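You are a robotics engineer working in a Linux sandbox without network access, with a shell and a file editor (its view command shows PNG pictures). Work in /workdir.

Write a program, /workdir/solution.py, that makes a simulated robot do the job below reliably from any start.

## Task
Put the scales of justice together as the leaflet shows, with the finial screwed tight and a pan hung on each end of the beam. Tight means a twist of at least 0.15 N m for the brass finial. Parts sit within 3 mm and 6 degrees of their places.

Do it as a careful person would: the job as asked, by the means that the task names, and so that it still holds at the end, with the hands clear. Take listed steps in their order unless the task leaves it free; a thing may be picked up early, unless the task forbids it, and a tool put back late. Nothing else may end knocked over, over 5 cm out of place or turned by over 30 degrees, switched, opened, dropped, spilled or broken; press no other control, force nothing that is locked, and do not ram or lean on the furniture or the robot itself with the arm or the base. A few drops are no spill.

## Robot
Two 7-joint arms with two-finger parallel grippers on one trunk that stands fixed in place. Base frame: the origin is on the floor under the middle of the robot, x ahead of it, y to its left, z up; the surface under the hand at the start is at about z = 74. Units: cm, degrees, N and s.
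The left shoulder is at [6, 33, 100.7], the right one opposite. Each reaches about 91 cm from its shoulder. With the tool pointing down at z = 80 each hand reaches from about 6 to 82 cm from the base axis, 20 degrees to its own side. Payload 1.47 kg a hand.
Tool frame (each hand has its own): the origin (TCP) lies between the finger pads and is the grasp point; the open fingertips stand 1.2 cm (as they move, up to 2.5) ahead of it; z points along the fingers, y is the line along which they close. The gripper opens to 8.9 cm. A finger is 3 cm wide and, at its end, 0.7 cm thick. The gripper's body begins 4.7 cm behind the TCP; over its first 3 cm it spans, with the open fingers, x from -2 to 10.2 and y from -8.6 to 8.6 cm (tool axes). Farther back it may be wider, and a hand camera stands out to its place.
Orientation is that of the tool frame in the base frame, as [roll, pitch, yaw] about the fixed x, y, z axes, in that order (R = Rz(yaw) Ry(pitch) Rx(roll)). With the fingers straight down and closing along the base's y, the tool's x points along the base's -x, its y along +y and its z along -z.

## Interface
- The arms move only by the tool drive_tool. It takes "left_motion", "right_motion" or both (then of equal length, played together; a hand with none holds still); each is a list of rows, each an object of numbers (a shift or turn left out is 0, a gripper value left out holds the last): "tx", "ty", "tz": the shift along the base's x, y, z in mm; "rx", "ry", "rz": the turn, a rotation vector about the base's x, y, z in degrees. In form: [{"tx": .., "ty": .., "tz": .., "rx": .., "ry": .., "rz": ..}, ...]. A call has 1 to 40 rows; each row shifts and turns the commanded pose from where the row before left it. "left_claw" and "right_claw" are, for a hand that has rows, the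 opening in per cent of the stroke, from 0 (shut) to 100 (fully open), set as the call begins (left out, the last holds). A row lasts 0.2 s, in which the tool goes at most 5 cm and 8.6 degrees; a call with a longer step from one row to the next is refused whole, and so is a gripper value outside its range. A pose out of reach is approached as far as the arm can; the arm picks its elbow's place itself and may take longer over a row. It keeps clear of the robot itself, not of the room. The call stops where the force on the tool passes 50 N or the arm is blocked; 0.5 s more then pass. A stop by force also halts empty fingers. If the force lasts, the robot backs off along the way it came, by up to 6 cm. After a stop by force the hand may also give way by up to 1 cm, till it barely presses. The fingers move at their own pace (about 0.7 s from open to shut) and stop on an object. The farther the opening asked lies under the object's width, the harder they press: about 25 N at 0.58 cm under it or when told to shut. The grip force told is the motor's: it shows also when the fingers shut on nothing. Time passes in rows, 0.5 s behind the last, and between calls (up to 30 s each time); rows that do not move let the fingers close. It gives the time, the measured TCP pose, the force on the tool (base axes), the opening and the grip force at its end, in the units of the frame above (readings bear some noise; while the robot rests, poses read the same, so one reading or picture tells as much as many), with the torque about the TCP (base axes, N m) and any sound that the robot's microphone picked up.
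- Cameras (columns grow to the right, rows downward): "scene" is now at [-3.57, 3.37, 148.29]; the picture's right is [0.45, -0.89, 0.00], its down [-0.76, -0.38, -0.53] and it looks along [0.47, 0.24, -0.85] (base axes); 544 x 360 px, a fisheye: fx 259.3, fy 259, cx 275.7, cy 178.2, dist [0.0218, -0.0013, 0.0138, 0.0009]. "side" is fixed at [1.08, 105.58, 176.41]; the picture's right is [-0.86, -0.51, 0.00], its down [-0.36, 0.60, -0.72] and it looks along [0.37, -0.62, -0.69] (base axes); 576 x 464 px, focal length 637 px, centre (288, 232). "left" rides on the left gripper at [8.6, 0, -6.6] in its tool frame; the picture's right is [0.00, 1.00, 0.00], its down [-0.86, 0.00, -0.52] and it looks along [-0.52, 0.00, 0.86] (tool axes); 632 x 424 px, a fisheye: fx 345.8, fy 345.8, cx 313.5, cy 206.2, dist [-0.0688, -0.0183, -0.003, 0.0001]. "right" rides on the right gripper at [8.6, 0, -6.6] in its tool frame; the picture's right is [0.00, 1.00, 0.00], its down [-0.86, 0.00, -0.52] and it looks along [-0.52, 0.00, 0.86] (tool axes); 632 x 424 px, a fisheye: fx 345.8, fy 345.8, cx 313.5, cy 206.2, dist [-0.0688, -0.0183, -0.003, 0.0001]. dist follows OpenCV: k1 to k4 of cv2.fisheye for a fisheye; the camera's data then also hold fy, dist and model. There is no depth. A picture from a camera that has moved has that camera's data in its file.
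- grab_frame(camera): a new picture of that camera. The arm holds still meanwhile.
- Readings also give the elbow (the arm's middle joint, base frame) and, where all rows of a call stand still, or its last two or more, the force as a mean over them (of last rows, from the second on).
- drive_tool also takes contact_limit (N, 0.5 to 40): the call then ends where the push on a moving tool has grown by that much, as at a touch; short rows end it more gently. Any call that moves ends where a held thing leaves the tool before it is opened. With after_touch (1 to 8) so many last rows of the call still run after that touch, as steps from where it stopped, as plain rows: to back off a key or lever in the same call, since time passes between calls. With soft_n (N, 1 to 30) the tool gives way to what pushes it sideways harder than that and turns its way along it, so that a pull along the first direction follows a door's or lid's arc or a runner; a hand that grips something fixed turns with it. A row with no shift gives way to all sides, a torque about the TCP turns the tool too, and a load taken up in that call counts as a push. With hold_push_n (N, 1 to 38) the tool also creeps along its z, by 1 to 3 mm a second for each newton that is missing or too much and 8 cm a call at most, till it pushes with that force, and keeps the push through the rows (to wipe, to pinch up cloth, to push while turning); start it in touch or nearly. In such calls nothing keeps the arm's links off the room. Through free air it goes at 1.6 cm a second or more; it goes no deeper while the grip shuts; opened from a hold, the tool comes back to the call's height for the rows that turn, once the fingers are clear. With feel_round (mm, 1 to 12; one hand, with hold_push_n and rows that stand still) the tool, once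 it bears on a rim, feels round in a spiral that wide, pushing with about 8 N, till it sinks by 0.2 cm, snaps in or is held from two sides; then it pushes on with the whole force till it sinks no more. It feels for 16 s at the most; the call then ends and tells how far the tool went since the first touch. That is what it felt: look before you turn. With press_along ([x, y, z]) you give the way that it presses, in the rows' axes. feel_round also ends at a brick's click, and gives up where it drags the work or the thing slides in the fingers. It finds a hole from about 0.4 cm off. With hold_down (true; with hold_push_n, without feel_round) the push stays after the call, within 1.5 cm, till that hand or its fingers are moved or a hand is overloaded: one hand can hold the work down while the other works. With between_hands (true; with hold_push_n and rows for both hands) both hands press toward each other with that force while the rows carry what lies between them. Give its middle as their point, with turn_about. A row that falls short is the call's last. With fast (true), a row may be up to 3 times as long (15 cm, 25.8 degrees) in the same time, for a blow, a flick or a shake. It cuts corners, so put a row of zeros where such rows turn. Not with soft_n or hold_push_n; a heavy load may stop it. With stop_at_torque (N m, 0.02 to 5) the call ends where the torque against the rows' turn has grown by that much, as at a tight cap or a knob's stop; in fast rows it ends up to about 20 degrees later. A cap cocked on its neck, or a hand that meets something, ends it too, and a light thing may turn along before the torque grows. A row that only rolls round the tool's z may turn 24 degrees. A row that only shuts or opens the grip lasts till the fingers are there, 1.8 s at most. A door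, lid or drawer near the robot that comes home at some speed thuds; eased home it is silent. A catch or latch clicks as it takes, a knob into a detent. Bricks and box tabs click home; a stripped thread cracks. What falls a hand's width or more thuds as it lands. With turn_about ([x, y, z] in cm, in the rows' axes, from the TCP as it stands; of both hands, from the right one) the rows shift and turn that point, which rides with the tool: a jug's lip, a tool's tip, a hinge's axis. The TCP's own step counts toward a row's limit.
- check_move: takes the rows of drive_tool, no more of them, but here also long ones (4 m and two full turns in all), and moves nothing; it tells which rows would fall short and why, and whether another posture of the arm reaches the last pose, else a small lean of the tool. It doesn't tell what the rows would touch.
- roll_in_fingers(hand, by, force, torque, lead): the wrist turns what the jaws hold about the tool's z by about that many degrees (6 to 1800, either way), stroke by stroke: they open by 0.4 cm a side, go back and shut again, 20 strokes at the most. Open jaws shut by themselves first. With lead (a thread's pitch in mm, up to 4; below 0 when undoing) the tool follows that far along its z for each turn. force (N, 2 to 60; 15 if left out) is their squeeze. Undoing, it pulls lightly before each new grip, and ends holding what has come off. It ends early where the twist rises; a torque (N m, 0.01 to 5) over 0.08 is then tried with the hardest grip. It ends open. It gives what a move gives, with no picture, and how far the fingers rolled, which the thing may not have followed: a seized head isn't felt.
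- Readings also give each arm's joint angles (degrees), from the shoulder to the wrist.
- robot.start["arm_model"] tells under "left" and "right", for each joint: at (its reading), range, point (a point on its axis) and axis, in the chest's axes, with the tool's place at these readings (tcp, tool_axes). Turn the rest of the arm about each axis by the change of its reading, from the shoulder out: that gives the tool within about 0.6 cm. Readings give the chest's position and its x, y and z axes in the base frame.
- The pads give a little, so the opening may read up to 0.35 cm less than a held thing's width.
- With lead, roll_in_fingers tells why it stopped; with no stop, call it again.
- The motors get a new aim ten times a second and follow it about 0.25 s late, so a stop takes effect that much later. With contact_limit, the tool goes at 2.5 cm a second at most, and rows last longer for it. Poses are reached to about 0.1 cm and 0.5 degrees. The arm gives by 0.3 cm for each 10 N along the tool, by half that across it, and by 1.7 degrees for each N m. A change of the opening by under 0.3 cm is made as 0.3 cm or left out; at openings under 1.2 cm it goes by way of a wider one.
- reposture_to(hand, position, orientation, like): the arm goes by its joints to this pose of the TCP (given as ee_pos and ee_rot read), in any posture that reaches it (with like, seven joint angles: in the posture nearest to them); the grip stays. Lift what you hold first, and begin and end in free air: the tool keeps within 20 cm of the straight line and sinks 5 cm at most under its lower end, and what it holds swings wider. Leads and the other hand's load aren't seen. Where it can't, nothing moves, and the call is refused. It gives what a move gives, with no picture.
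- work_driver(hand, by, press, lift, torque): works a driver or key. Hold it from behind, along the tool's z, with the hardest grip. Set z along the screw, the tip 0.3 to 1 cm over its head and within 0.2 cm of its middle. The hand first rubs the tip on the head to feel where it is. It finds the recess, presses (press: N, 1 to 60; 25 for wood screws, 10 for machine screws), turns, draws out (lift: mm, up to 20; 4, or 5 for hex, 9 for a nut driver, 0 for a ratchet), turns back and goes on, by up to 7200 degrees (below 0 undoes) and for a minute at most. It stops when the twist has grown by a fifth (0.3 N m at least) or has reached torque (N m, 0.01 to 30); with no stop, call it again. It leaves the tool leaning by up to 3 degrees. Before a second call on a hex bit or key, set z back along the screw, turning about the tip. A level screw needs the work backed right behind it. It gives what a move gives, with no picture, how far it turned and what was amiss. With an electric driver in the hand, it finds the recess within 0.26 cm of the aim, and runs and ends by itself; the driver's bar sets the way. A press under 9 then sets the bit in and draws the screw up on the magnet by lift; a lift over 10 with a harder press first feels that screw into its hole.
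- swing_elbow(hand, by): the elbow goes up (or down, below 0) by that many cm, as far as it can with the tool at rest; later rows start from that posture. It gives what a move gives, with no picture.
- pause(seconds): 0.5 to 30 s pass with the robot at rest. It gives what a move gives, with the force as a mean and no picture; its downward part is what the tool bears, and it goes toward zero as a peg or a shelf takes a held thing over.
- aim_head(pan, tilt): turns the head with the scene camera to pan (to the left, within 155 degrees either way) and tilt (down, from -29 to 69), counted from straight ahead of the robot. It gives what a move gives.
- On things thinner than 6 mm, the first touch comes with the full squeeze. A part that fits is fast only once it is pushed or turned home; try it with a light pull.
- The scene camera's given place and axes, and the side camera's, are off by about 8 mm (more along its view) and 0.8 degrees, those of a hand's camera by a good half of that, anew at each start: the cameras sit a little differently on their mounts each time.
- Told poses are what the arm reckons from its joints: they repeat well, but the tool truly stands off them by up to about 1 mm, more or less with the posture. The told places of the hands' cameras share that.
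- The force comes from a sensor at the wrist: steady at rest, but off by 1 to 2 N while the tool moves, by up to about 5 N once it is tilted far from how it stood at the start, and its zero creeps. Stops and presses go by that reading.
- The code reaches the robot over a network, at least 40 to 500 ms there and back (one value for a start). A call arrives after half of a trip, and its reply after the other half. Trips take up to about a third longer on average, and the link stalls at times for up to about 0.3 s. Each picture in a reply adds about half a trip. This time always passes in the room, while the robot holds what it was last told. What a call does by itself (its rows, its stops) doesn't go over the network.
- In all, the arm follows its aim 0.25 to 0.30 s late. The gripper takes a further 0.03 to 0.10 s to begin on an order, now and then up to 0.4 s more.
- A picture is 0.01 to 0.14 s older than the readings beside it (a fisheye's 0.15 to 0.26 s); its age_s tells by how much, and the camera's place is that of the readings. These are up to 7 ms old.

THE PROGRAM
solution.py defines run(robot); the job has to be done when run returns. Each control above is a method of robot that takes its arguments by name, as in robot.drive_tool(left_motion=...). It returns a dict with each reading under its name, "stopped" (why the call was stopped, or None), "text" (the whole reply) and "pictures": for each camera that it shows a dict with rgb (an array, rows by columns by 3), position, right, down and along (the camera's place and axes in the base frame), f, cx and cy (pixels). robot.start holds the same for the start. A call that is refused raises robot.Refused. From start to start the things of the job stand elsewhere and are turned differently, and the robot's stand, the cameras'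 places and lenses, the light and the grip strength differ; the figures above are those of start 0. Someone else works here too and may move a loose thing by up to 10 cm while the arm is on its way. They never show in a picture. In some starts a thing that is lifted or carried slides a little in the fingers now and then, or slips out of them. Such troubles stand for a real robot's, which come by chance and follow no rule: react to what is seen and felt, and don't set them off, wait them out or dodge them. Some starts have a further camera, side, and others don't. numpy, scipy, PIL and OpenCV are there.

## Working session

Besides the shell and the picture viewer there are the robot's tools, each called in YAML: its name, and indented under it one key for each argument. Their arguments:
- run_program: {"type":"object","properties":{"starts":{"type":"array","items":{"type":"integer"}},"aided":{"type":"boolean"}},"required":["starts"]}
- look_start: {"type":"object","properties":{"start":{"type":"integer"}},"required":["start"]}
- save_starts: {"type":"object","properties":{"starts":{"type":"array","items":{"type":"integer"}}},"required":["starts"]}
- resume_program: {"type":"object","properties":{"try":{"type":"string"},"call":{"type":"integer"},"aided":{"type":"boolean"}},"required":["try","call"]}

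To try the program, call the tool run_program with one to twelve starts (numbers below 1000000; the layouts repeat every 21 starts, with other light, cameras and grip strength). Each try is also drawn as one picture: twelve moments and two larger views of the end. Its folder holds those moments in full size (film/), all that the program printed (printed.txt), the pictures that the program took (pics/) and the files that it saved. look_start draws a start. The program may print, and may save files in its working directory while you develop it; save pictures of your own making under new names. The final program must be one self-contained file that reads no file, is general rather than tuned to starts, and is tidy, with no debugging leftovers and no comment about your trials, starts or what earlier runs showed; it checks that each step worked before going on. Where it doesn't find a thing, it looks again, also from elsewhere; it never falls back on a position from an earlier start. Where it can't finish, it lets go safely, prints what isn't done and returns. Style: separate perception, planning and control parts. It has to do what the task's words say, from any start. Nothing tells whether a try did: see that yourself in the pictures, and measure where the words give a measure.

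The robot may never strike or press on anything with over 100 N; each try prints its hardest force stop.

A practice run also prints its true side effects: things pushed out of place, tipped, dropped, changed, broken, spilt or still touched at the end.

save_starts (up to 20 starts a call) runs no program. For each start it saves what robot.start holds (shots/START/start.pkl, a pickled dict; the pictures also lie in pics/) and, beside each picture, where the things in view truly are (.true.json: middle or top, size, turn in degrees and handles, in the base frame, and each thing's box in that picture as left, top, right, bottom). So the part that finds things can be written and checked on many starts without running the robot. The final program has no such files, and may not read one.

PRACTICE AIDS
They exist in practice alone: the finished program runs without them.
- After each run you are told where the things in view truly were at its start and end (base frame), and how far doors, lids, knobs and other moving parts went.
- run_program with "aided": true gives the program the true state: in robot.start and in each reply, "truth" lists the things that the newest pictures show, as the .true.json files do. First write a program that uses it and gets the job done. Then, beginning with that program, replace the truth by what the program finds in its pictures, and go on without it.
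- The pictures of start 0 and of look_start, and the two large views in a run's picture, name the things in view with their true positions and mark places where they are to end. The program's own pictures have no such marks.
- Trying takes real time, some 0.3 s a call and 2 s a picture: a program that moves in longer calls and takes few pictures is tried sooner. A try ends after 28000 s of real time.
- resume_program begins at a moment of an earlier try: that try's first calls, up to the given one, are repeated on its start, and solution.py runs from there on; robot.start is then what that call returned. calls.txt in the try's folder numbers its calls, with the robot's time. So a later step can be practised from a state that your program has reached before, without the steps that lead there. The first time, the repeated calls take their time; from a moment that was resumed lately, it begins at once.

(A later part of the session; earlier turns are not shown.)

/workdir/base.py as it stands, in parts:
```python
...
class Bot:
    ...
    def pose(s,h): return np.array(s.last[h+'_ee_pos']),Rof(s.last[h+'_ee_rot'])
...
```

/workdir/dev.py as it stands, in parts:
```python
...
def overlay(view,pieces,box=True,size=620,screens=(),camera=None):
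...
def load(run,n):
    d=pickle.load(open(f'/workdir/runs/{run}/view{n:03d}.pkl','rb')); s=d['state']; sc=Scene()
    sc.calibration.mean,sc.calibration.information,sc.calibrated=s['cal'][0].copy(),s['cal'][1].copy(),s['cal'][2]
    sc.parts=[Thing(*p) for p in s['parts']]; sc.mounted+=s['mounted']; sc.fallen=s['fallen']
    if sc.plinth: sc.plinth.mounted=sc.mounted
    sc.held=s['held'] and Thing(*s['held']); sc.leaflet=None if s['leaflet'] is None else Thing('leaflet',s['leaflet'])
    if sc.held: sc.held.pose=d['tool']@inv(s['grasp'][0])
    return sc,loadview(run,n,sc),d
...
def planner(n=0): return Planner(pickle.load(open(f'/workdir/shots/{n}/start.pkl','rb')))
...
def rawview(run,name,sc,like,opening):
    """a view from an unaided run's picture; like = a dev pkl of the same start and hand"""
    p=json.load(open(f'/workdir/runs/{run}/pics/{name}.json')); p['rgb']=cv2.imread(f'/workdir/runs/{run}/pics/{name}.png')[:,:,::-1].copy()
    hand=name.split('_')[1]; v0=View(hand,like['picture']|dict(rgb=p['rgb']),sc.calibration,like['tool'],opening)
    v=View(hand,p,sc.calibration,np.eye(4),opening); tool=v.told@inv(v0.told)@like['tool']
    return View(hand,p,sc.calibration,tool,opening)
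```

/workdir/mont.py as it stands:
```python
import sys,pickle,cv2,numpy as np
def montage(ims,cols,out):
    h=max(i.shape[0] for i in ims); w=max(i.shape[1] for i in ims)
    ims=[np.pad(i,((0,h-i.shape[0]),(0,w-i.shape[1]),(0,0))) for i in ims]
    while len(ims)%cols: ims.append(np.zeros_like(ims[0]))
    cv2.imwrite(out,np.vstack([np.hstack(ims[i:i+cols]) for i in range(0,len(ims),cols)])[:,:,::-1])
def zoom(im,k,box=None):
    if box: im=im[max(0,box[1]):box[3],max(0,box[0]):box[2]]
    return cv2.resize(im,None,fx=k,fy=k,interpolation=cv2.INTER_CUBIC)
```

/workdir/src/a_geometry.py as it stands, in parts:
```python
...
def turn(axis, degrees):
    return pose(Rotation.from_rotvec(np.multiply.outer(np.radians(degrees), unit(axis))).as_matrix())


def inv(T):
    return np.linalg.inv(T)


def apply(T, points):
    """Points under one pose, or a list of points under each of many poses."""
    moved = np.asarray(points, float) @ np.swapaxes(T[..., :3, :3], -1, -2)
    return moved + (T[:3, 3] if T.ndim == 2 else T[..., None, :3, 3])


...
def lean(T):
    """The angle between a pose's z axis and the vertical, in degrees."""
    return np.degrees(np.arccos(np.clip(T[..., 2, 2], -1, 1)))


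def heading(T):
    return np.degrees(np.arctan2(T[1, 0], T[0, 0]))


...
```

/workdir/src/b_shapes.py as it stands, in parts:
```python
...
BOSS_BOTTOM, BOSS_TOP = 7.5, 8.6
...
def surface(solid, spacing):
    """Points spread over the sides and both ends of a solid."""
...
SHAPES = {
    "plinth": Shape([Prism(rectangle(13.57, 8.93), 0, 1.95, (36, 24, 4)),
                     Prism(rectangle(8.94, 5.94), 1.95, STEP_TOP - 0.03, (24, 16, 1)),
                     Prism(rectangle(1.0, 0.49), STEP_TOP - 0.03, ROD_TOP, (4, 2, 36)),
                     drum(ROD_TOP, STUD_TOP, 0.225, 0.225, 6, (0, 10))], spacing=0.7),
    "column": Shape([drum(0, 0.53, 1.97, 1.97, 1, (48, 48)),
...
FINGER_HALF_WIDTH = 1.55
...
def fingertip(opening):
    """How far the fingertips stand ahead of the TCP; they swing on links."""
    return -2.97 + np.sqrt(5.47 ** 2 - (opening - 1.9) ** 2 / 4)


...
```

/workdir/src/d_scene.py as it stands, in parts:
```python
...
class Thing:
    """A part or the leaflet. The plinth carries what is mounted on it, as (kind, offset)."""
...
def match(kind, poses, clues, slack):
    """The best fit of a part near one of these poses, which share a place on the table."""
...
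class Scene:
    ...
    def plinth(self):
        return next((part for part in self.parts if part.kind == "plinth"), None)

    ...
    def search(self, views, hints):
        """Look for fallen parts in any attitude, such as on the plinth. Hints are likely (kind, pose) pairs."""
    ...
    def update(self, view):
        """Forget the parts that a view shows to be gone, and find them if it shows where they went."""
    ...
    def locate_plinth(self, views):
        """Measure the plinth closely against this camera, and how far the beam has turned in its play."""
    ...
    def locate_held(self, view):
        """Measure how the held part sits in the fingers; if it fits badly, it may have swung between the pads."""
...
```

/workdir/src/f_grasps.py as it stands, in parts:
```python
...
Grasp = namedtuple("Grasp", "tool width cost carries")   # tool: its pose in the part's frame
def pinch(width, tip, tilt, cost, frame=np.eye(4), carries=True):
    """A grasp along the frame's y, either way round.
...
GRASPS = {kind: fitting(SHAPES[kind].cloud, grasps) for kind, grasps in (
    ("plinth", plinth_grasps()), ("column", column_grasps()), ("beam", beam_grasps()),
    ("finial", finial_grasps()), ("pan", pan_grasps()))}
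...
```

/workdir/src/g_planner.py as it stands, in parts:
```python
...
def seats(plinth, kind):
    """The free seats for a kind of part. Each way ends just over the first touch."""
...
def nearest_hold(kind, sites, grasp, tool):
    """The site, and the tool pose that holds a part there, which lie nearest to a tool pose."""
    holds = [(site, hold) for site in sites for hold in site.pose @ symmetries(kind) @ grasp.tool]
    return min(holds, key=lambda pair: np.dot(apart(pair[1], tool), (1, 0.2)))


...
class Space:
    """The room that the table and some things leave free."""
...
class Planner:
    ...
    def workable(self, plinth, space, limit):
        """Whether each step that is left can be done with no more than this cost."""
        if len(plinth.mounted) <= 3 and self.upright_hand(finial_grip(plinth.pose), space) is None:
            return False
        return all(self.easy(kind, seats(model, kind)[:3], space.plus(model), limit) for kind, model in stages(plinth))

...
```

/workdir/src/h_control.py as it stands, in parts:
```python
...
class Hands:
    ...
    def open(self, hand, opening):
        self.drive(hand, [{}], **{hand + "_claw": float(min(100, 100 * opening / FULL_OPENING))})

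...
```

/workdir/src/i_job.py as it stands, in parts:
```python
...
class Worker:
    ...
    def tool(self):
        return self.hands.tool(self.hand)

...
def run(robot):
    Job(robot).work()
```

View /workdir/v/a.png

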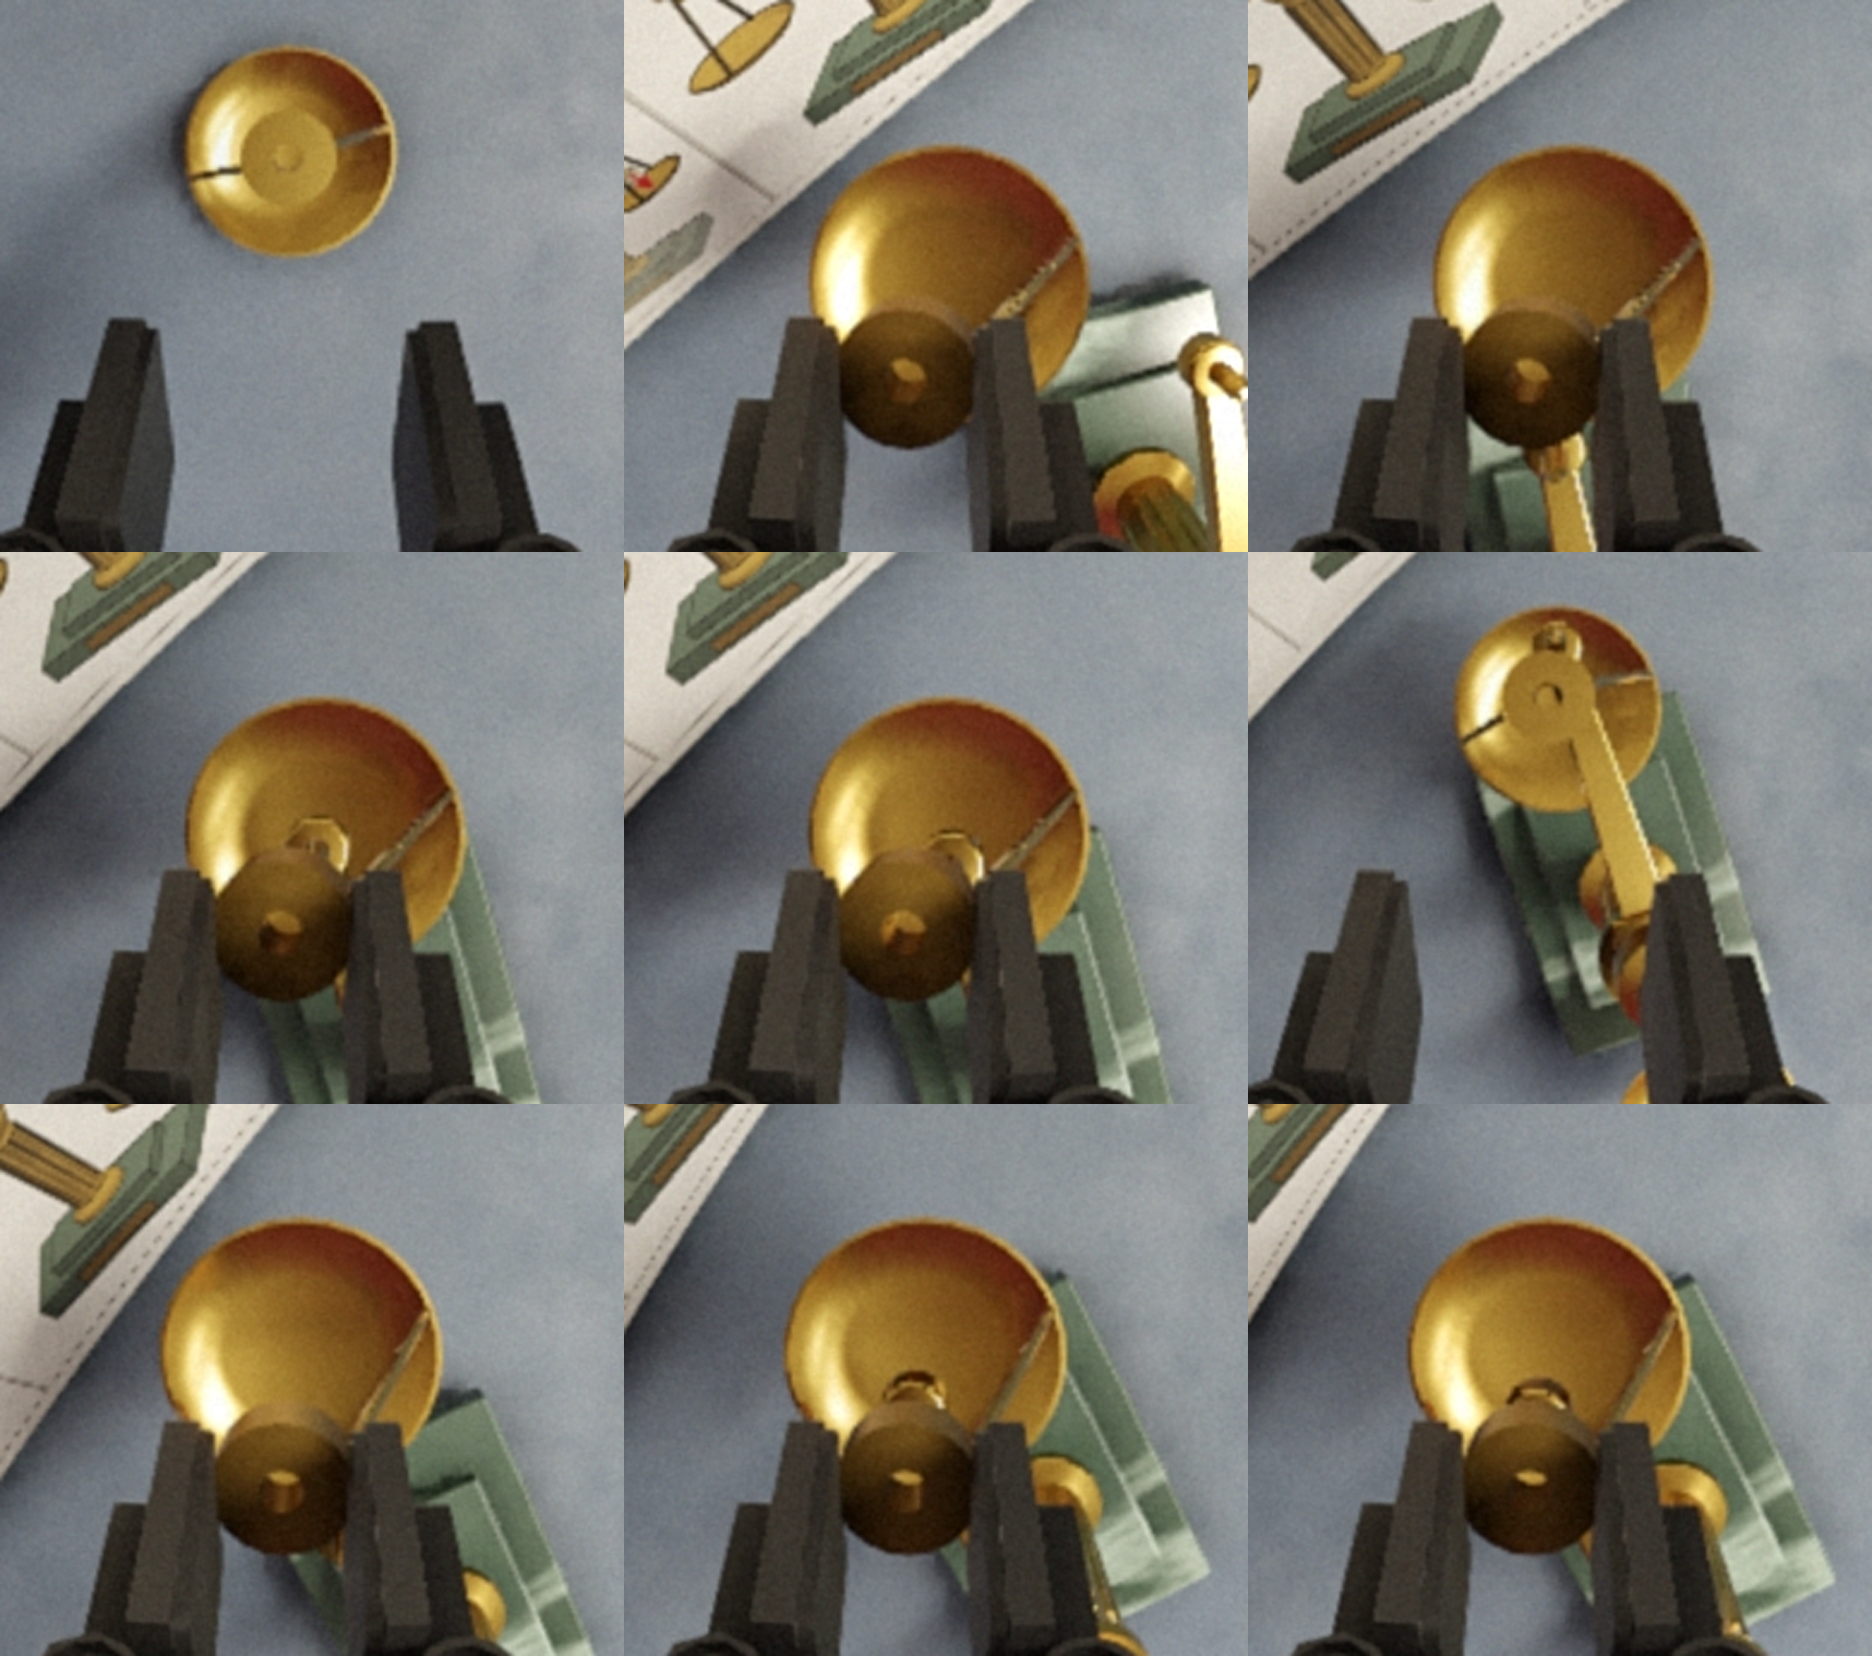

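```bash
cd /workdir && cat > t.py <<'E'
import os; os.environ['OMP_NUM_THREADS']='1'
from dev import *
sc,v,d=load('029_start78',28)
def P(T): return '%s yaw %.1f lean %.1f'%(T[:3,3].round(2),heading(T),lean(T))
g=d['state']['grasp'][0]
ims=[]
for name,o in (('301_left',2.1),('305_left',2.1),('309_left',2.1),('313_left',2.1)):
    w=rawview('028_start78',name,sc,d,o)
    sc.held.pose=w.tool@inv(g); sc.locate_held(w); g=inv(sc.held.pose)@w.tool
    sc.update(w); ok=sc.locate_plinth([w])
    print(name,'pan',P(sc.held.pose),'boss',apply(sc.held.pose,8*Z).round(2),round(sc.held.fit,2),'| plinth',ok,P(sc.plinth.pose),round(sc.plinth.fit,2),'seat',seats(sc.plinth,'pan')[0].pose[:3,3].round(2), 'goal tool',(nearest_hold('pan',seats(sc.plinth,'pan'),Grasp(g,2,0,1),w.tool)[1])[:3,3].round(2))
    ims.append(overlay(w,sc.held.pieces+sc.plinth.pieces))
montage(ims,2,'v/a.png')
E
python3 t.py
```

```text
301_left pan [81.72 14.05 84.  ] yaw -35.0 lean 1.5 boss [81.62 14.24 91.99] 0.42 | plinth True [69.21 12.28 73.98] yaw 160.9 lean 0.0 0.71 seat [77.26  9.56 81.43] goal tool [75.97  9.98 91.56]
305_left pan [79.76  7.68 84.31] yaw -6.3 lean 7.2 boss [79.18  8.5  92.24] 0.51 | plinth True [69.19 12.25 73.98] yaw 160.8 lean 0.0 0.79 seat [77.26  9.57 81.43] goal tool [76.62 10.49 91.69]
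309_left pan [77.2   9.58 84.17] yaw -15.7 lean 3.4 boss [76.95  9.99 92.16] 0.61 | plinth True [69.3  12.23 73.98] yaw 161.3 lean 0.0 0.75 seat [77.39  9.63 81.43] goal tool [76.13 10.76 91.52]
313_left pan [77.52  9.64 83.48] yaw -16.1 lean 3.2 boss [77.29 10.02 91.47] 0.65 | plinth True [69.22 12.27 73.98] yaw 161.4 lean 0.0 0.83 seat [77.3   9.63 81.43] goal tool [76.04 10.72 91.56]
```

View /workdir/v/a.png

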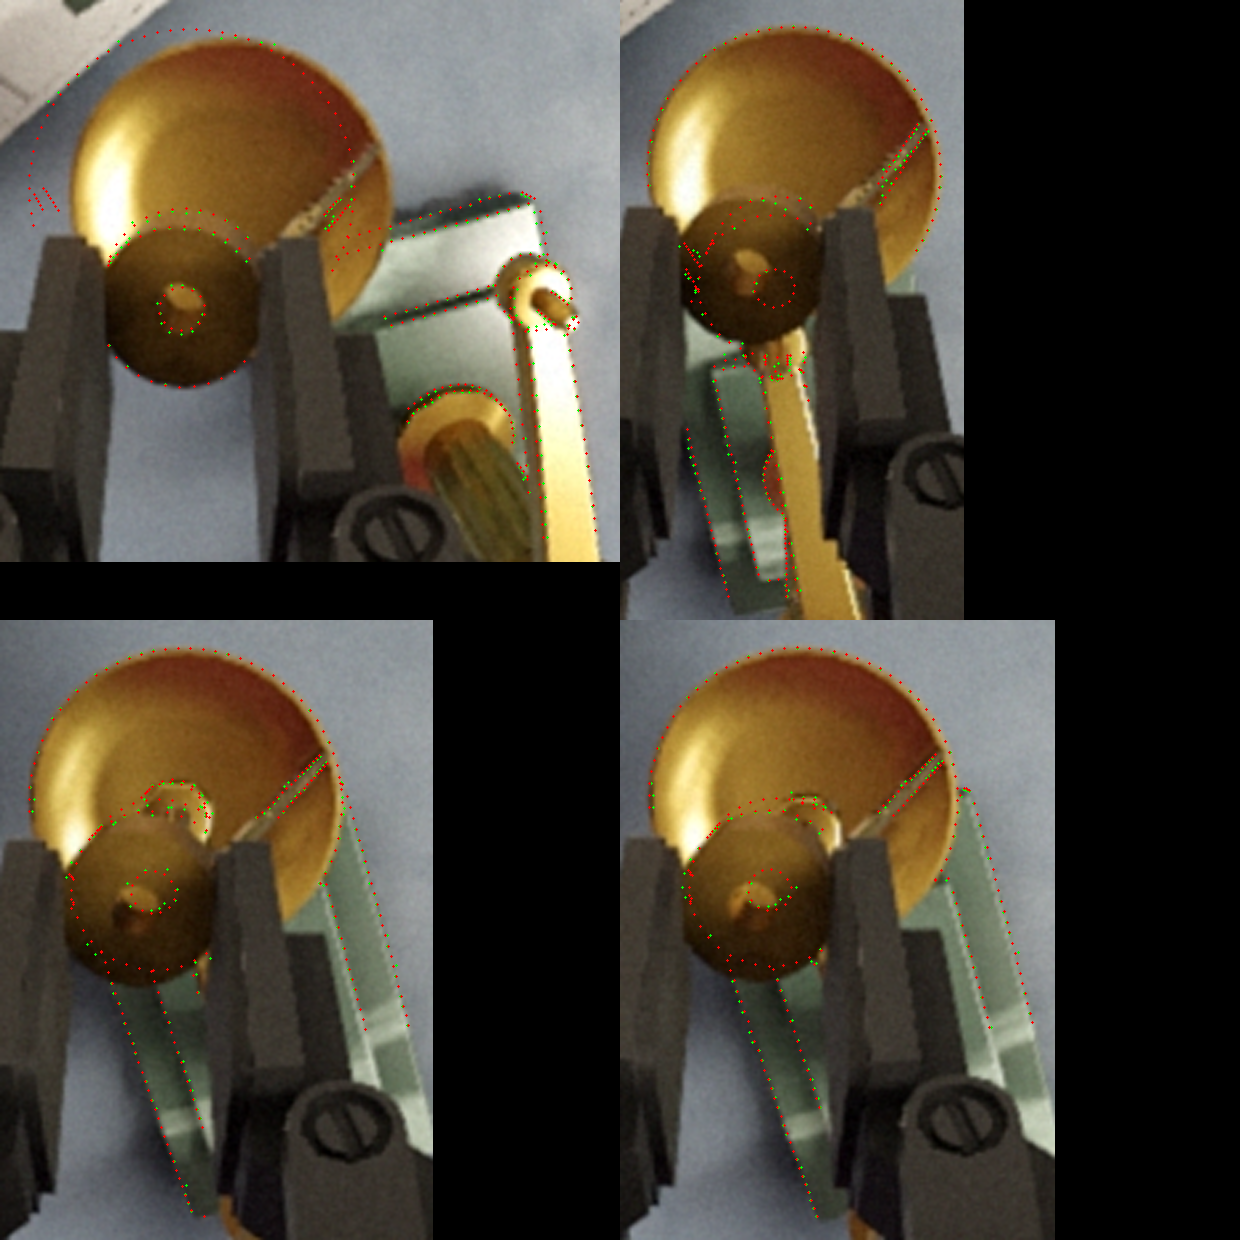

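```bash
cd /workdir && cat > t3.py <<'E'
import glob,re,pickle,numpy as np,os
np.set_printoptions(precision=1,suppress=True,linewidth=200)
for f in sorted(glob.glob('runs/0[2-9]*/out.txt')):
    L=open(f).read().split('\n'); run=os.path.dirname(f)
    for i,l in enumerate(L):
        m=re.match(r'the (finial|column) has left',l)
        if not m: continue
        calls=[x for x in L[:i] if x.startswith('   #')][-2:]
        ps=[np.array(eval(re.search(r'p(\[.*?\])',c.split('->')[1]).group(1))) for c in calls]
        rot=eval(re.search(r' r(\[.*?\])',calls[-1].split('->')[1]).group(1))
        goal=[x for x in L[:i] if 'route' in x][-1].split('to ')[1].split(':')[0]
        v=[x for x in L[i:] if x.startswith('  view')]
        if not v: continue
        n=int(v[0].split()[1]); fin=None
        for k in range(n,n+4):
            try: d=pickle.load(open(f'{run}/view{k:03d}.pkl','rb'))
            except: break
            t=[t for t in d['truth'] or [] if m.group(1) in t['name']]
            if t: fin=np.array(t[0]['centre']); tilt=t[0].get('tilt')
        if fin is None: print(run[5:],m.group(1),'lost',ps); continue
        print(run[5:],m.group(1),calls[-1].split('->')[0].split('drive')[-1].strip()[:42].ljust(42),'from',ps[0],'at',ps[1],'goal',goal,'rest',fin,tilt,'roll',(fin-ps[1])[:2],round(np.linalg.norm((fin-ps[1])[:2])))
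E
python3 t3.py | sed 's/_motion//' | sort -k2,2 -s
```

```text
023_start36 column {'left': 11}                        from [70.8 24.1 85.5] at [70.8 24.1 97.6] goal [ 69.07  12.23 103.84] rest [75.2 33.4 75.7] 92 roll [4.4 9.3] 10
023_start36 column {'left': 21}                        from [75.2 33.5 77. ] at [74.7 32.8 87.6] goal [42.08  4.05 79.52] rest [75.1 33.3 75.7] 92 roll [0.4 0.5] 1
024_start39 column {'left': 16}                        from [67.7 33.  85.4] at [ 68.3   5.5 103.9] goal [ 68.32   5.47 103.84] rest [75.7 12.8 75.7] 92 roll [7.4 7.4] 10
024_start39 column {'left': 12}                        from [46.1 -7.9 78.5] at [46.  -8.1 83.5] goal [46.1  -8.   79.53] rest [45.7 -6.9 75.7] 92 roll [-0.3  1.2] 1
025_start35 column {'left': 15}                        from [72.9 25.6 85.4] at [71.3 25.8 99.5] goal [ 53.49  11.83 103.84] rest [80.  32.9 75.7] 92 roll [8.7 7.1] 11
025_start35 column {'left': 1, 'hold_push_n': 4, 'feel from [53.5 12.  99.8] at [53.6 12.2 92.8] goal [ 53.48  11.82 103.84] rest [53.4 11.8 82.5] 0 roll [-0.2 -0.4] 0
025_start48 column {'left': 13}                        from [46.3 24.5 85.4] at [ 59.9  22.3 105.2] goal [ 65.37  21.32 103.85] rest [62.4 33.9 75.7] 92 roll [ 2.5 11.6] 12
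025_start48 column {'left': 16}                        from [42.1  8.  85.4] at [ 51.8  11.1 105. ] goal [ 65.36  21.34 103.85] rest [51.  -1.1 75.7] 92 roll [ -0.8 -12.2] 12
025_start48 column {'left': 28}                        from [51.7 -1.7 77. ] at [46.4  1.8 88.5] goal [41.68  6.8  82.82] rest [49.2 12.5 75.7] 92 roll [ 2.9 10.7] 11
025_start48 column {'left': 26}                        from [50.2 12.5 77. ] at [43.6 11.1 90.4] goal [41.68  6.8  82.82] rest [47.6 24.6 75.7] 92 roll [ 4.  13.5] 14
026_start35 column {'left': 15}                        from [72.9 25.7 85.4] at [72.5 25.8 95.8] goal [ 53.48  11.82 103.86] rest [73.1 26.3 79.5] 0 roll [0.6 0.5] 1
026_start57 column {'left': 11}                        from [71.  24.  85.5] at [ 70.9  23.5 102.7] goal [ 69.14  12.31 103.85] rest [80.7 22.4 75.7] 92 roll [ 9.8 -1.1] 10
026_start57 column {'left': 25}                        from [43.5  4.9 77.4] at [48.5  4.2 90.8] goal [ 41.18 -14.58  83.45] rest [50.   0.5 75.7] 92 roll [ 1.5 -3.7] 4
026_start58 column {'left': 19}                        from [66.1 29.8 85.3] at [66.1 29.7 96.7] goal [ 53.73  -8.21 103.83] rest [72.8 24.3 75.7] 92 roll [ 6.7 -5.4] 9
026_start58 column {'right': 1, 'hold_push_n': 4, 'fee from [44.7 -3.8 96.5] at [44.7 -3.6 92.8] goal [ 44.77  -3.83 103.83] rest [44.9 -3.7 82.5] 0 roll [ 0.2 -0.1] 0
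027_start63 column {'left': 17}                        from [76.1 30.9 85.4] at [ 75.8  30.2 103.5] goal [ 66.87  18.61 103.83] rest [82.4 39.  75.7] 92 roll [6.6 8.8] 11
027_start66 column {'left': 16}                        from [71.9 12.7 85.4] at [ 71.8  12.7 101.6] goal [ 50.6   32.21 103.83] rest [81.5 17.1 75.7] 92 roll [9.7 4.4] 11
027_start66 column {'left': 18}                        from [54.  -3.9 85.4] at [ 55.9   7.2 104.3] goal [ 50.72  32.32 103.85] rest [53.9 -8.3 75.7] 92 roll [ -2.  -15.5] 16
022_start36 finial {'left': 18}                        from [57.8  7.2 76.7] at [41.7  7.9 87.7] goal [41.03  8.   79.18] rest [56.1  2.6 75.2] 90 roll [14.4 -5.3] 15
022_start36 finial {'left': 12}                        from [55.2  2.8 76.6] at [42.7  7.3 87.7] goal [41.03  8.   79.18] rest [43.   6.1 75.2] 90 roll [ 0.3 -1.2] 1
023_start21 finial {'left': 18}                        from [65.9 36.9 76.7] at [44.1 20.3 88.3] goal [41.03 16.   79.2 ] rest [62.5 28.7 75.2] 90 roll [18.4  8.4] 20
023_start22 finial {'left': 18}                        from [51.8 -9.9 76.8] at [56.8  0.7 95.5] goal [59.09 25.1  95.26] rest [54.8 -4.7 75.9] 0 roll [-2.  -5.4] 6
023_start30 finial {'left': 27}                        from [62.2 25.1 77.2] at [57.8 21.9 88.5] goal [ 40.65 -10.65  79.25] rest [55.8 38.3 75.2] 90 roll [-2.  16.4] 17
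024_start35 finial {'left': 40}                        from [62.1 24.3 77.1] at [45.2 -9.5 98. ] goal [ 44.65 -10.65  79.23] rest [ 28.2 -19.8  75.2] 90 roll [-17.  -10.3] 20
024_start35 finial {'right': 20}                       from [ 56.8 -16.   76.8] at [ 57.1 -15.6  87.8] goal [ 47.51 -11.6   79.57] rest [ 51.8 -13.3  75.2] 90 roll [-5.3  2.3] 6
024_start38 finial {'left': 27}                        from [55.  45.8 77.2] at [54.8 45.7 87.5] goal [48.65 -2.65 79.24] rest [57.4 42.5 75.2] 90 roll [ 2.6 -3.2] 4
024_start38 finial {'left': 22}                        from [56.9 42.1 77.1] at [50.5 31.2 80.5] goal [48.65 -2.65 79.24] rest [53.2 34.5 75.2] 90 roll [2.7 3.2] 4
024_start38 finial {'left': 19}                        from [49.9 -3.7 76.9] at [49.9 -3.7 90.3] goal [65.32 30.8  95.29] rest [46.6  2.4 75.9] 0 roll [-3.3  6.1] 7
024_start39 finial {'left': 17}                        from [ 41.4 -12.   77.2] at [ 41.5 -11.9  90.7] goal [67.81  5.41 95.51] rest [43.5 -7.7 75.2] 90 roll [2.  4.2] 5
024_start41 finial {'left': 27}                        from [68.8 45.9 76.6] at [67.3 32.6 87.7] goal [45.16 -4.49 79.14] rest [55.9 38.9 75.2] 90 roll [-11.4   6.3] 13
024_start41 finial {'left': 26}                        from [55.3 38.5 77.1] at [48.6 -6.7 79.5] goal [48.65 -6.65 79.19] rest [45.4 -0.2 75.2] 90 roll [-3.2  6.5] 7
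024_start41 finial {'left': 15}                        from [49.9 -7.8 76.8] at [58.9  3.6 95.1] goal [64.27 14.31 95.24] rest [52.6 -3.5 75.2] 90 roll [-6.3 -7.1] 10
025_start33 finial {'left': 26}                        from [47.3 19.1 76.8] at [47.5  7.6 86.8] goal [47.51  7.6  79.57] rest [ 38.5 -22.6  75.2] 90 roll [ -9.  -30.2] 31
025_start35 finial {'left': 40}                        from [62.3 24.3 77.2] at [ 44.7 -10.6  84.3] goal [ 44.65 -10.65  79.22] rest [ 22.  -24.7  75.2] 90 roll [-22.7 -14.1] 27
025_start35 finial {'left': 15}                        from [ 46.  -12.   76.9] at [ 46.1 -12.   89.5] goal [53.48 11.85 95.27] rest [ 46.  -11.6  75.9] 0 roll [-0.1  0.4] 0
025_start48 finial {'left': 28}                        from [ 42.3 -11.1  77.2] at [ 43.2 -10.2  88.6] goal [ 40.65 -10.65  79.22] rest [ 41.1 -24.4  75.2] 90 roll [ -2.1 -14.2] 14
025_start48 finial {'left': 30}                        from [ 40.3 -24.1  77.2] at [ 29.7 -24.8  89. ] goal [ 40.65 -10.65  79.22] rest [-12.  -43.7   1.9] 0 roll [-41.7 -18.9] 46
025_start54 finial {'left': 26}                        from [47.3 19.2 76.8] at [46.9 16.7 88.3] goal [47.51  7.6  79.55] rest [53.9 28.1 75.2] 90 roll [ 7.  11.4] 13
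025_start54 finial {'left': 25}                        from [53.6 29.3 76.8] at [47.5  7.6 83.8] goal [47.51  7.6  79.55] rest [48.1 -6.3 75.9] 0 roll [  0.6 -13.9] 14
025_start54 finial {'left': 19}                        from [48.2 -6.2 76.9] at [52.3 -2.2 95.3] goal [67.34 26.09 95.25] rest [48.  -6.1 75.9] 0 roll [-4.3 -3.9] 6
025_start54 finial {'left': 19}                        from [48.  -6.2 76.9] at [48.  -6.2 91.9] goal [67.35 26.07 95.25] rest [53.2  1.8 75.2] 90 roll [5.2 8. ] 10
026_start33 finial {'left': 23}                        from [47.3 18.6 77.2] at [48.7 11.  89. ] goal [49.51  6.16 79.2 ] rest [42.3 25.6 75.2] 90 roll [-6.4 14.6] 16
026_start33 finial {'left': 23}                        from [42.2 26.4 77.2] at [47.  12.6 88.7] goal [49.51  6.16 79.2 ] rest [33.1  8.4 75.2] 90 roll [-13.9  -4.2] 15
026_start33 finial {'left': 15}                        from [50.   8.1 76.9] at [50.   8.1 89.5] goal [67.29 26.11 95.26] rest [49.1  9.1 75.9] 0 roll [-0.9  1. ] 1
026_start33 finial {'left': 15}                        from [49.1  9.2 76.8] at [52.1 10.7 95.7] goal [67.3  26.1  95.26] rest [32.9 13.7 75.2] 90 roll [-19.2   3. ] 19
026_start33 finial {'right': 25}                       from [33.4 13.1 77. ] at [33.5 13.1 86.8] goal [48.16  7.51 79.2 ] rest [32.8 13.7 75.2] 90 roll [-0.7  0.6] 1
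026_start33 finial {'right': 5, 'contact_limit': 6.0}  from [48.2  7.5 79.3] at [47.9  7.5 78.2] goal [48.16  7.51 79.2 ] rest [50.6  8.2 75.9] 0 roll [2.7 0.7] 3
026_start33 finial {'left': 15}                        from [50.5  8.2 76.9] at [54.  10.4 95.7] goal [67.3  26.1  95.26] rest [50.5  8.2 75.9] 0 roll [-3.5 -2.2] 4
026_start48 finial {'left': 23}                        from [79.3 13.9 77.2] at [ 46.  -16.1  80.3] goal [ 46.   -16.    79.77] rest [ 55.5 -14.2  75.2] 90 roll [9.5 1.9] 10
026_start56 finial {'left': 37}                        from [62.2 24.4 77.1] at [75.7 13.1 93.4] goal [ 48.65 -14.65  79.23] rest [71.5 12.6 75.2] 90 roll [-4.2 -0.5] 4
026_start56 finial {'left': 21}                        from [71.2 14.2 77.1] at [ 48.4 -16.   83.8] goal [ 48.38 -16.    79.56] rest [ 67.7 -32.4  75.2] 90 roll [ 19.3 -16.4] 25
026_start56 finial {'right': 13}                       from [ 67.7 -32.6  76.8] at [ 65.1 -23.1  88.3] goal [ 62.   -16.    79.78] rest [ 66.6 -29.4  75.9] 0 roll [ 1.5 -6.3] 7
026_start57 finial {'left': 18}                        from [57.8  7.  76.7] at [57.5  7.  87.1] goal [41.03  8.   79.2 ] rest [62.3  7.5 75.2] 90 roll [4.8 0.5] 5
026_start57 finial {'left': 22}                        from [42.9  7.9 77.2] at [47.3  3.7 89. ] goal [ 41.05 -14.35  79.24] rest [52.8  8.1 75.2] 90 roll [5.5 4.4] 7
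026_start61 finial {'left': 11}                        from [ 51.  -12.1  77.3] at [53.5 -1.9 94.1] goal [54.    0.   93.96] rest [65.5  0.  75.2] 90 roll [12.   1.9] 12
026_start61 finial {'right': 22}                       from [ 50.9 -12.   77.2] at [ 51.  -11.8  87.1] goal [52.16 -0.49 79.2 ] rest [ 50.1 -11.6  75.2] 90 roll [-0.9  0.2] 1
026_start63 finial {'left': 30}                        from [65.9 37.2 76.6] at [50.5 32.3 87.7] goal [46.84 16.48 79.18] rest [37.  16.2 75.2] 90 roll [-13.5 -16.1] 21
026_start63 finial {'right': 20}                       from [37.5 15.3 76.6] at [50.3  4.6 87.7] goal [ 62.97 -16.    79.18] rest [49.  16.3 75.2] 90 roll [-1.3 11.7] 12
026_start63 finial {'left': 16}                        from [41.8 16.1 76.8] at [54.3 15.2 98.8] goal [66.93 18.45 95.28] rest [51.2 -4.4 75.2] 90 roll [ -3.1 -19.6] 20
026_start63 finial {'right': 27}                       from [50.7 -4.  77.1] at [50.8 -4.  88.6] goal [52.16 -4.49 79.22] rest [43.5  3.  75.2] 90 roll [-7.3  7. ] 10
026_start63 finial {'left': 19}                        from [ 50.1 -16.1  76.8] at [63.3  4.6 95.2] goal [66.93 18.44 95.28] rest [62.5  4.6 75.2] 90 roll [-0.8  0. ] 1
026_start63 finial {'left': 15}                        from [61.3  3.8 77. ] at [54.6 -7.8 88.2] goal [ 48.38 -16.    79.56] rest [65.9 -0.6 75.2] 90 roll [11.3  7.2] 13
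026_start63 finial {'right': 22}                       from [54.7 -4.3 77.2] at [54.7 -4.2 87.2] goal [52.16 -4.49 79.22] rest [53.6 -4.6 75.2] 90 roll [-1.1 -0.4] 1
026_start63 finial {'right': 21}                       from [54.4 -4.8 77.2] at [52.2 -4.4 79.2] goal [52.16 -4.49 79.22] rest [53.1 -2.2 75.9] 0 roll [0.9 2.2] 2
026_start63 finial {'left': 15}                        from [53.2 -2.1 76.8] at [53.1 -2.1 90.2] goal [66.93 18.45 95.28] rest [58.1 -0.1 75.2] 90 roll [5. 2.] 5
027_start66 finial {'left': 21}                        from [75.5 29.  77. ] at [49.4 -3.4 87.5] goal [48.38 -4.   79.56] rest [ 61.4 -11.6  75.2] 90 roll [12.  -8.2] 15
```

View /workdir/runs/028_start84/film.png

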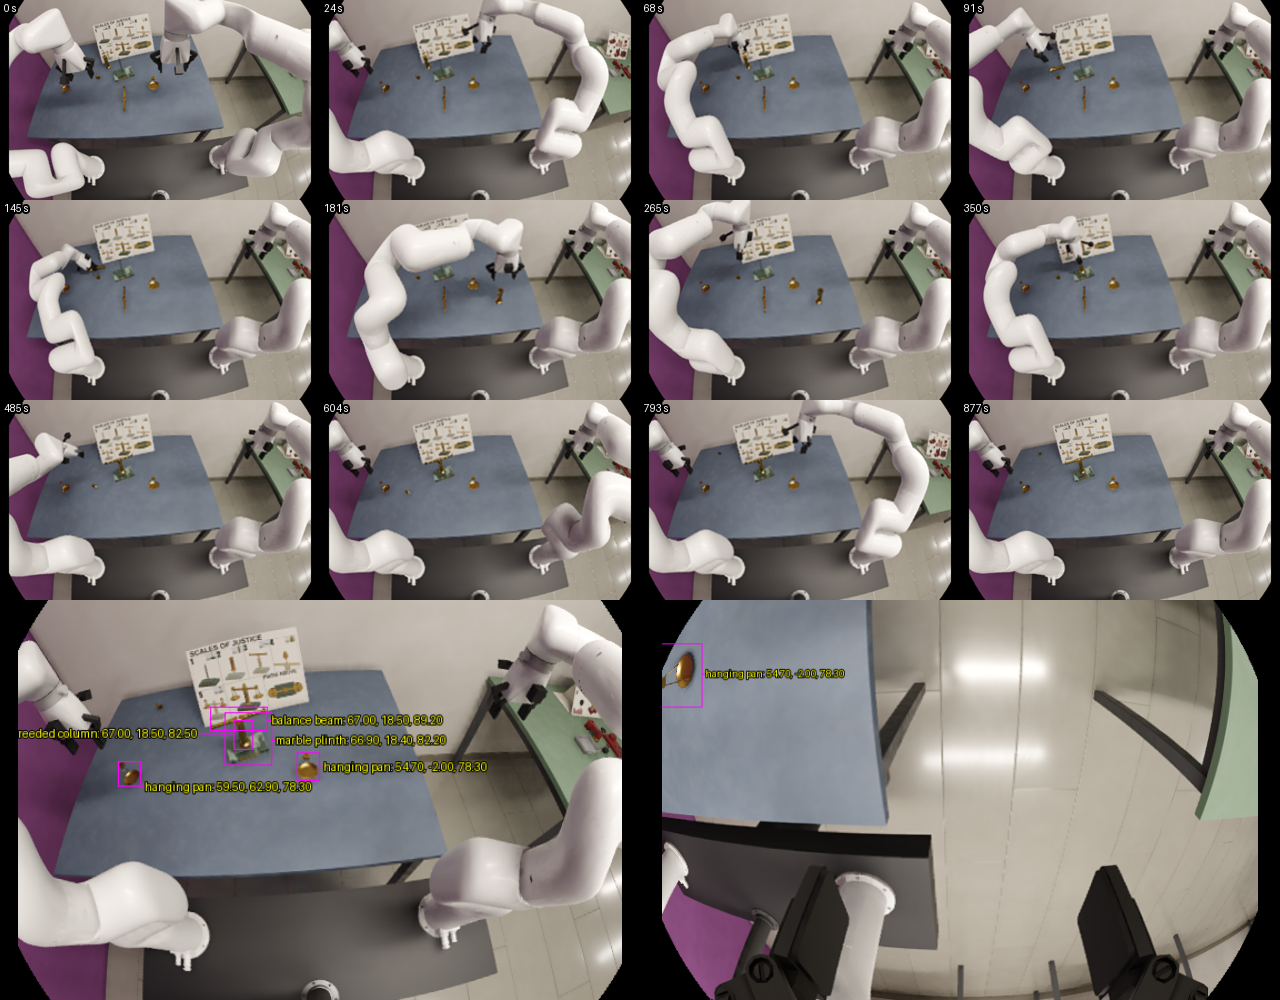

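```bash
cd /workdir && cat > t3.py <<'E'
import glob,re,pickle,numpy as np,os,collections
np.set_printoptions(precision=1,suppress=True,linewidth=200)
S=collections.defaultdict(lambda:[0,0]); 
for f in sorted(glob.glob('runs/0[2-9]*/out.txt')):
    if int(f[5:8])<23: continue
    L=open(f).read().split('\n'); run=os.path.dirname(f)
    if not any('has left' in l for l in L): continue
    cur=None; last=None; seq=[]
    for l in L:
        m=re.match(r'  (choose|drag) \(.*?\) (\w+) cost .*? w([\d.]+) tool \[(.*?)\] tilt (\d+) -> (\w+)',l)
        if m: last=(m.group(2),m.group(3),int(m.group(5))//15*15,m.group(6) if m.group(1)=='choose' else 'drag')
        if re.search(r"_claw': 0.0",l) and last:
            w=float(re.search(r' w([\d.]+) J',l).group(1))
            if w>0.3 and abs(w-float(last[1]))<0.45: cur=[last,0]; seq.append(cur); last=None
        if 'has left' in l and cur: cur[1]=1; cur=None
    print(run[5:],' '.join(k[0][0]+('!' if d else '') for k,d in seq))
    for k,d in seq: S[k][0]+=1; S[k][1]+=d
for k in sorted(S): print(k,S[k])
E
python3 t3.py
```

```text
023_start21 c b f! f f f p! p p
023_start22 c b! b f f f! f p p
023_start30 c b f f! f f p! p p
023_start36 c! c! c c c b! b b b! b! f p p
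024_start33 c b f f p p! p
024_start35 c b f! f f! f f p p
024_start38 c b f! f! f f! f p p p
024_start39 c! c! c c b b f f! f f p p! p p p p p p p p p p!
024_start41 c b f! f! f f! f f p p! p
025_start33 c b f! f f p p! p p p p p
025_start35 c! c c c! b f! f f! f p p
025_start39 c b b f p p! p
025_start46 c b f f f p p! p
025_start47 p c b! b! b f f p! p p! p
025_start48 f c! c c! c! c! c c b f! f!
025_start54 c b! b f! f! f! f! f f p p
026_start33 c b f! f! f f! f! f! f! f! f p p
026_start35 c! c b! b f f p! p! p! p p p p p p p
026_start48 f! c b! b b f f p p
026_start56 c b f! f! f! f p p
026_start57 c! c c! c c b f! f f! f f p! p! p p
026_start58 c! c c c! b! b! b b! b b! b b f f p! p p! p p
026_start61 c b f! f f! f f p! p p
026_start63 c b f! f! f f! p f! f f! f! f f! f! f!
027_start63 c!
027_start66 c! c c c! c c b f! f p p! p
('beam', '0.40', 15, 'drag') [2, 0]
('beam', '0.95', 0, 'table') [7, 2]
('beam', '0.95', 30, 'table') [1, 1]
('beam', '1.15', 15, 'drag') [1, 0]
('beam', '1.95', 0, 'seat') [24, 6]
('beam', '1.95', 15, 'seat') [6, 2]
('beam', '1.95', 30, 'seat') [2, 1]
('beam', '1.95', 45, 'seat') [2, 1]
('column', '2.55', 15, 'table') [14, 4]
('column', '2.55', 30, 'table') [5, 1]
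('column', '3.20', 0, 'seat') [35, 13]
('column', '3.20', 15, 'seat') [1, 0]
('finial', '2.45', 0, 'seat') [30, 12]
('finial', '2.45', 0, 'table') [9, 6]
('finial', '2.45', 15, 'seat') [3, 1]
('finial', '2.45', 15, 'table') [8, 3]
('finial', '2.45', 30, 'seat') [3, 0]
('finial', '2.45', 30, 'table') [35, 18]
('finial', '2.45', 60, 'table') [10, 4]
('finial', '3.84', 0, 'table') [1, 1]
('finial', '3.84', 15, 'table') [2, 1]
('pan', '2.20', 0, 'seat') [53, 12]
('pan', '2.20', 0, 'table') [4, 2]
('pan', '2.20', 15, 'seat') [7, 3]
('pan', '2.20', 15, 'table') [6, 1]
('pan', '2.20', 30, 'table') [3, 2]
('pan', '6.75', 0, 'drag') [1, 0]
('pan', '6.75', 15, 'drag') [6, 0]
('pan', '6.75', 30, 'drag') [1, 0]
('plinth', '1.00', 15, 'drag') [1, 0]
('plinth', '2.45', 0, 'drag') [1, 0]
('plinth', '2.45', 15, 'drag') [4, 0]
```

```bash
cd /workdir && cat > t.py <<'E'
import os; os.environ['OMP_NUM_THREADS']='1'
from dev import *
st=np.vstack([surface(c,0.04) for c in SHAPES['pan'].solids[2:]])
for low in (BOSS_BOTTOM+0.2,BOSS_BOTTOM+0.45):
  for az in (0,15,30,45,60):
    r=[]
    for tilt in (0,12,25,40):
        g=pinch(2.2,(0,low),tilt,0,turn(Z,az))[0]; p=apply(inv(g.tool),st)
        m=(np.abs(p[:,0])<FINGER_HALF_WIDTH)&(p[:,2]<fingertip(2.2)+0.1)
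        r.append(np.abs(p[m,1]).max().round(2) if m.any() else 0)
    print(low,az,r)
P=planner(0); lay=pickle.load(open('layouts.pkl','rb'))
full=list(GRASPS['pan'])
def az(g): return abs(np.degrees(np.arcsin(np.clip(g.tool[0,1],-1,1))))
for lim in (0,25,40):
    GRASPS['pan']=[g for g in full if az(g)>=lim]; out=''
    for n in range(21):
        L=dict(lay[n]); pl=Thing('plinth',L['plinth']); sp=Space([Thing('leaflet',L['leaflet'])],74.0)
        out+='.' if P.workable(pl,sp,6) else 'D'
    print(lim,len(GRASPS['pan']),out)
E
python3 t.py; grep -h "^  choose.*pan.*seat" runs/02[3-7]*/out.txt | awk '{for(i=1;i<=NF;i++) if($i=="tilt") print $(i+1)}' | sort -n | uniq -c
```

```text
7.7 0 [np.float64(1.3), np.float64(1.3), np.float64(1.31), np.float64(1.31)]
7.7 15 [np.float64(1.25), np.float64(1.28), np.float64(1.31), np.float64(1.35)]
7.7 30 [np.float64(1.14), np.float64(1.18), np.float64(1.22), np.float64(1.3)]
7.7 45 [np.float64(0.95), np.float64(0.99), np.float64(1.05), np.float64(1.15)]
7.7 60 [np.float64(0.71), np.float64(0.74), np.float64(0.79), np.float64(0.83)]
7.95 0 [np.float64(1.23), np.float64(1.23), np.float64(1.23), np.float64(1.24)]
7.95 15 [np.float64(1.19), np.float64(1.21), np.float64(1.23), np.float64(1.27)]
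7.95 30 [np.float64(1.08), np.float64(1.11), np.float64(1.15), np.float64(1.23)]
7.95 45 [np.float64(0.9), np.float64(0.94), np.float64(0.99), np.float64(1.08)]
7.95 60 [np.float64(0.67), np.float64(0.7), np.float64(0.75), np.float64(0.81)]
0 188 .....D.D.............
25 144 .....D.D.......D..D..
40 112 .....D.D.......D..D..
    101 0
     61 12
     11 25
      3 40
```

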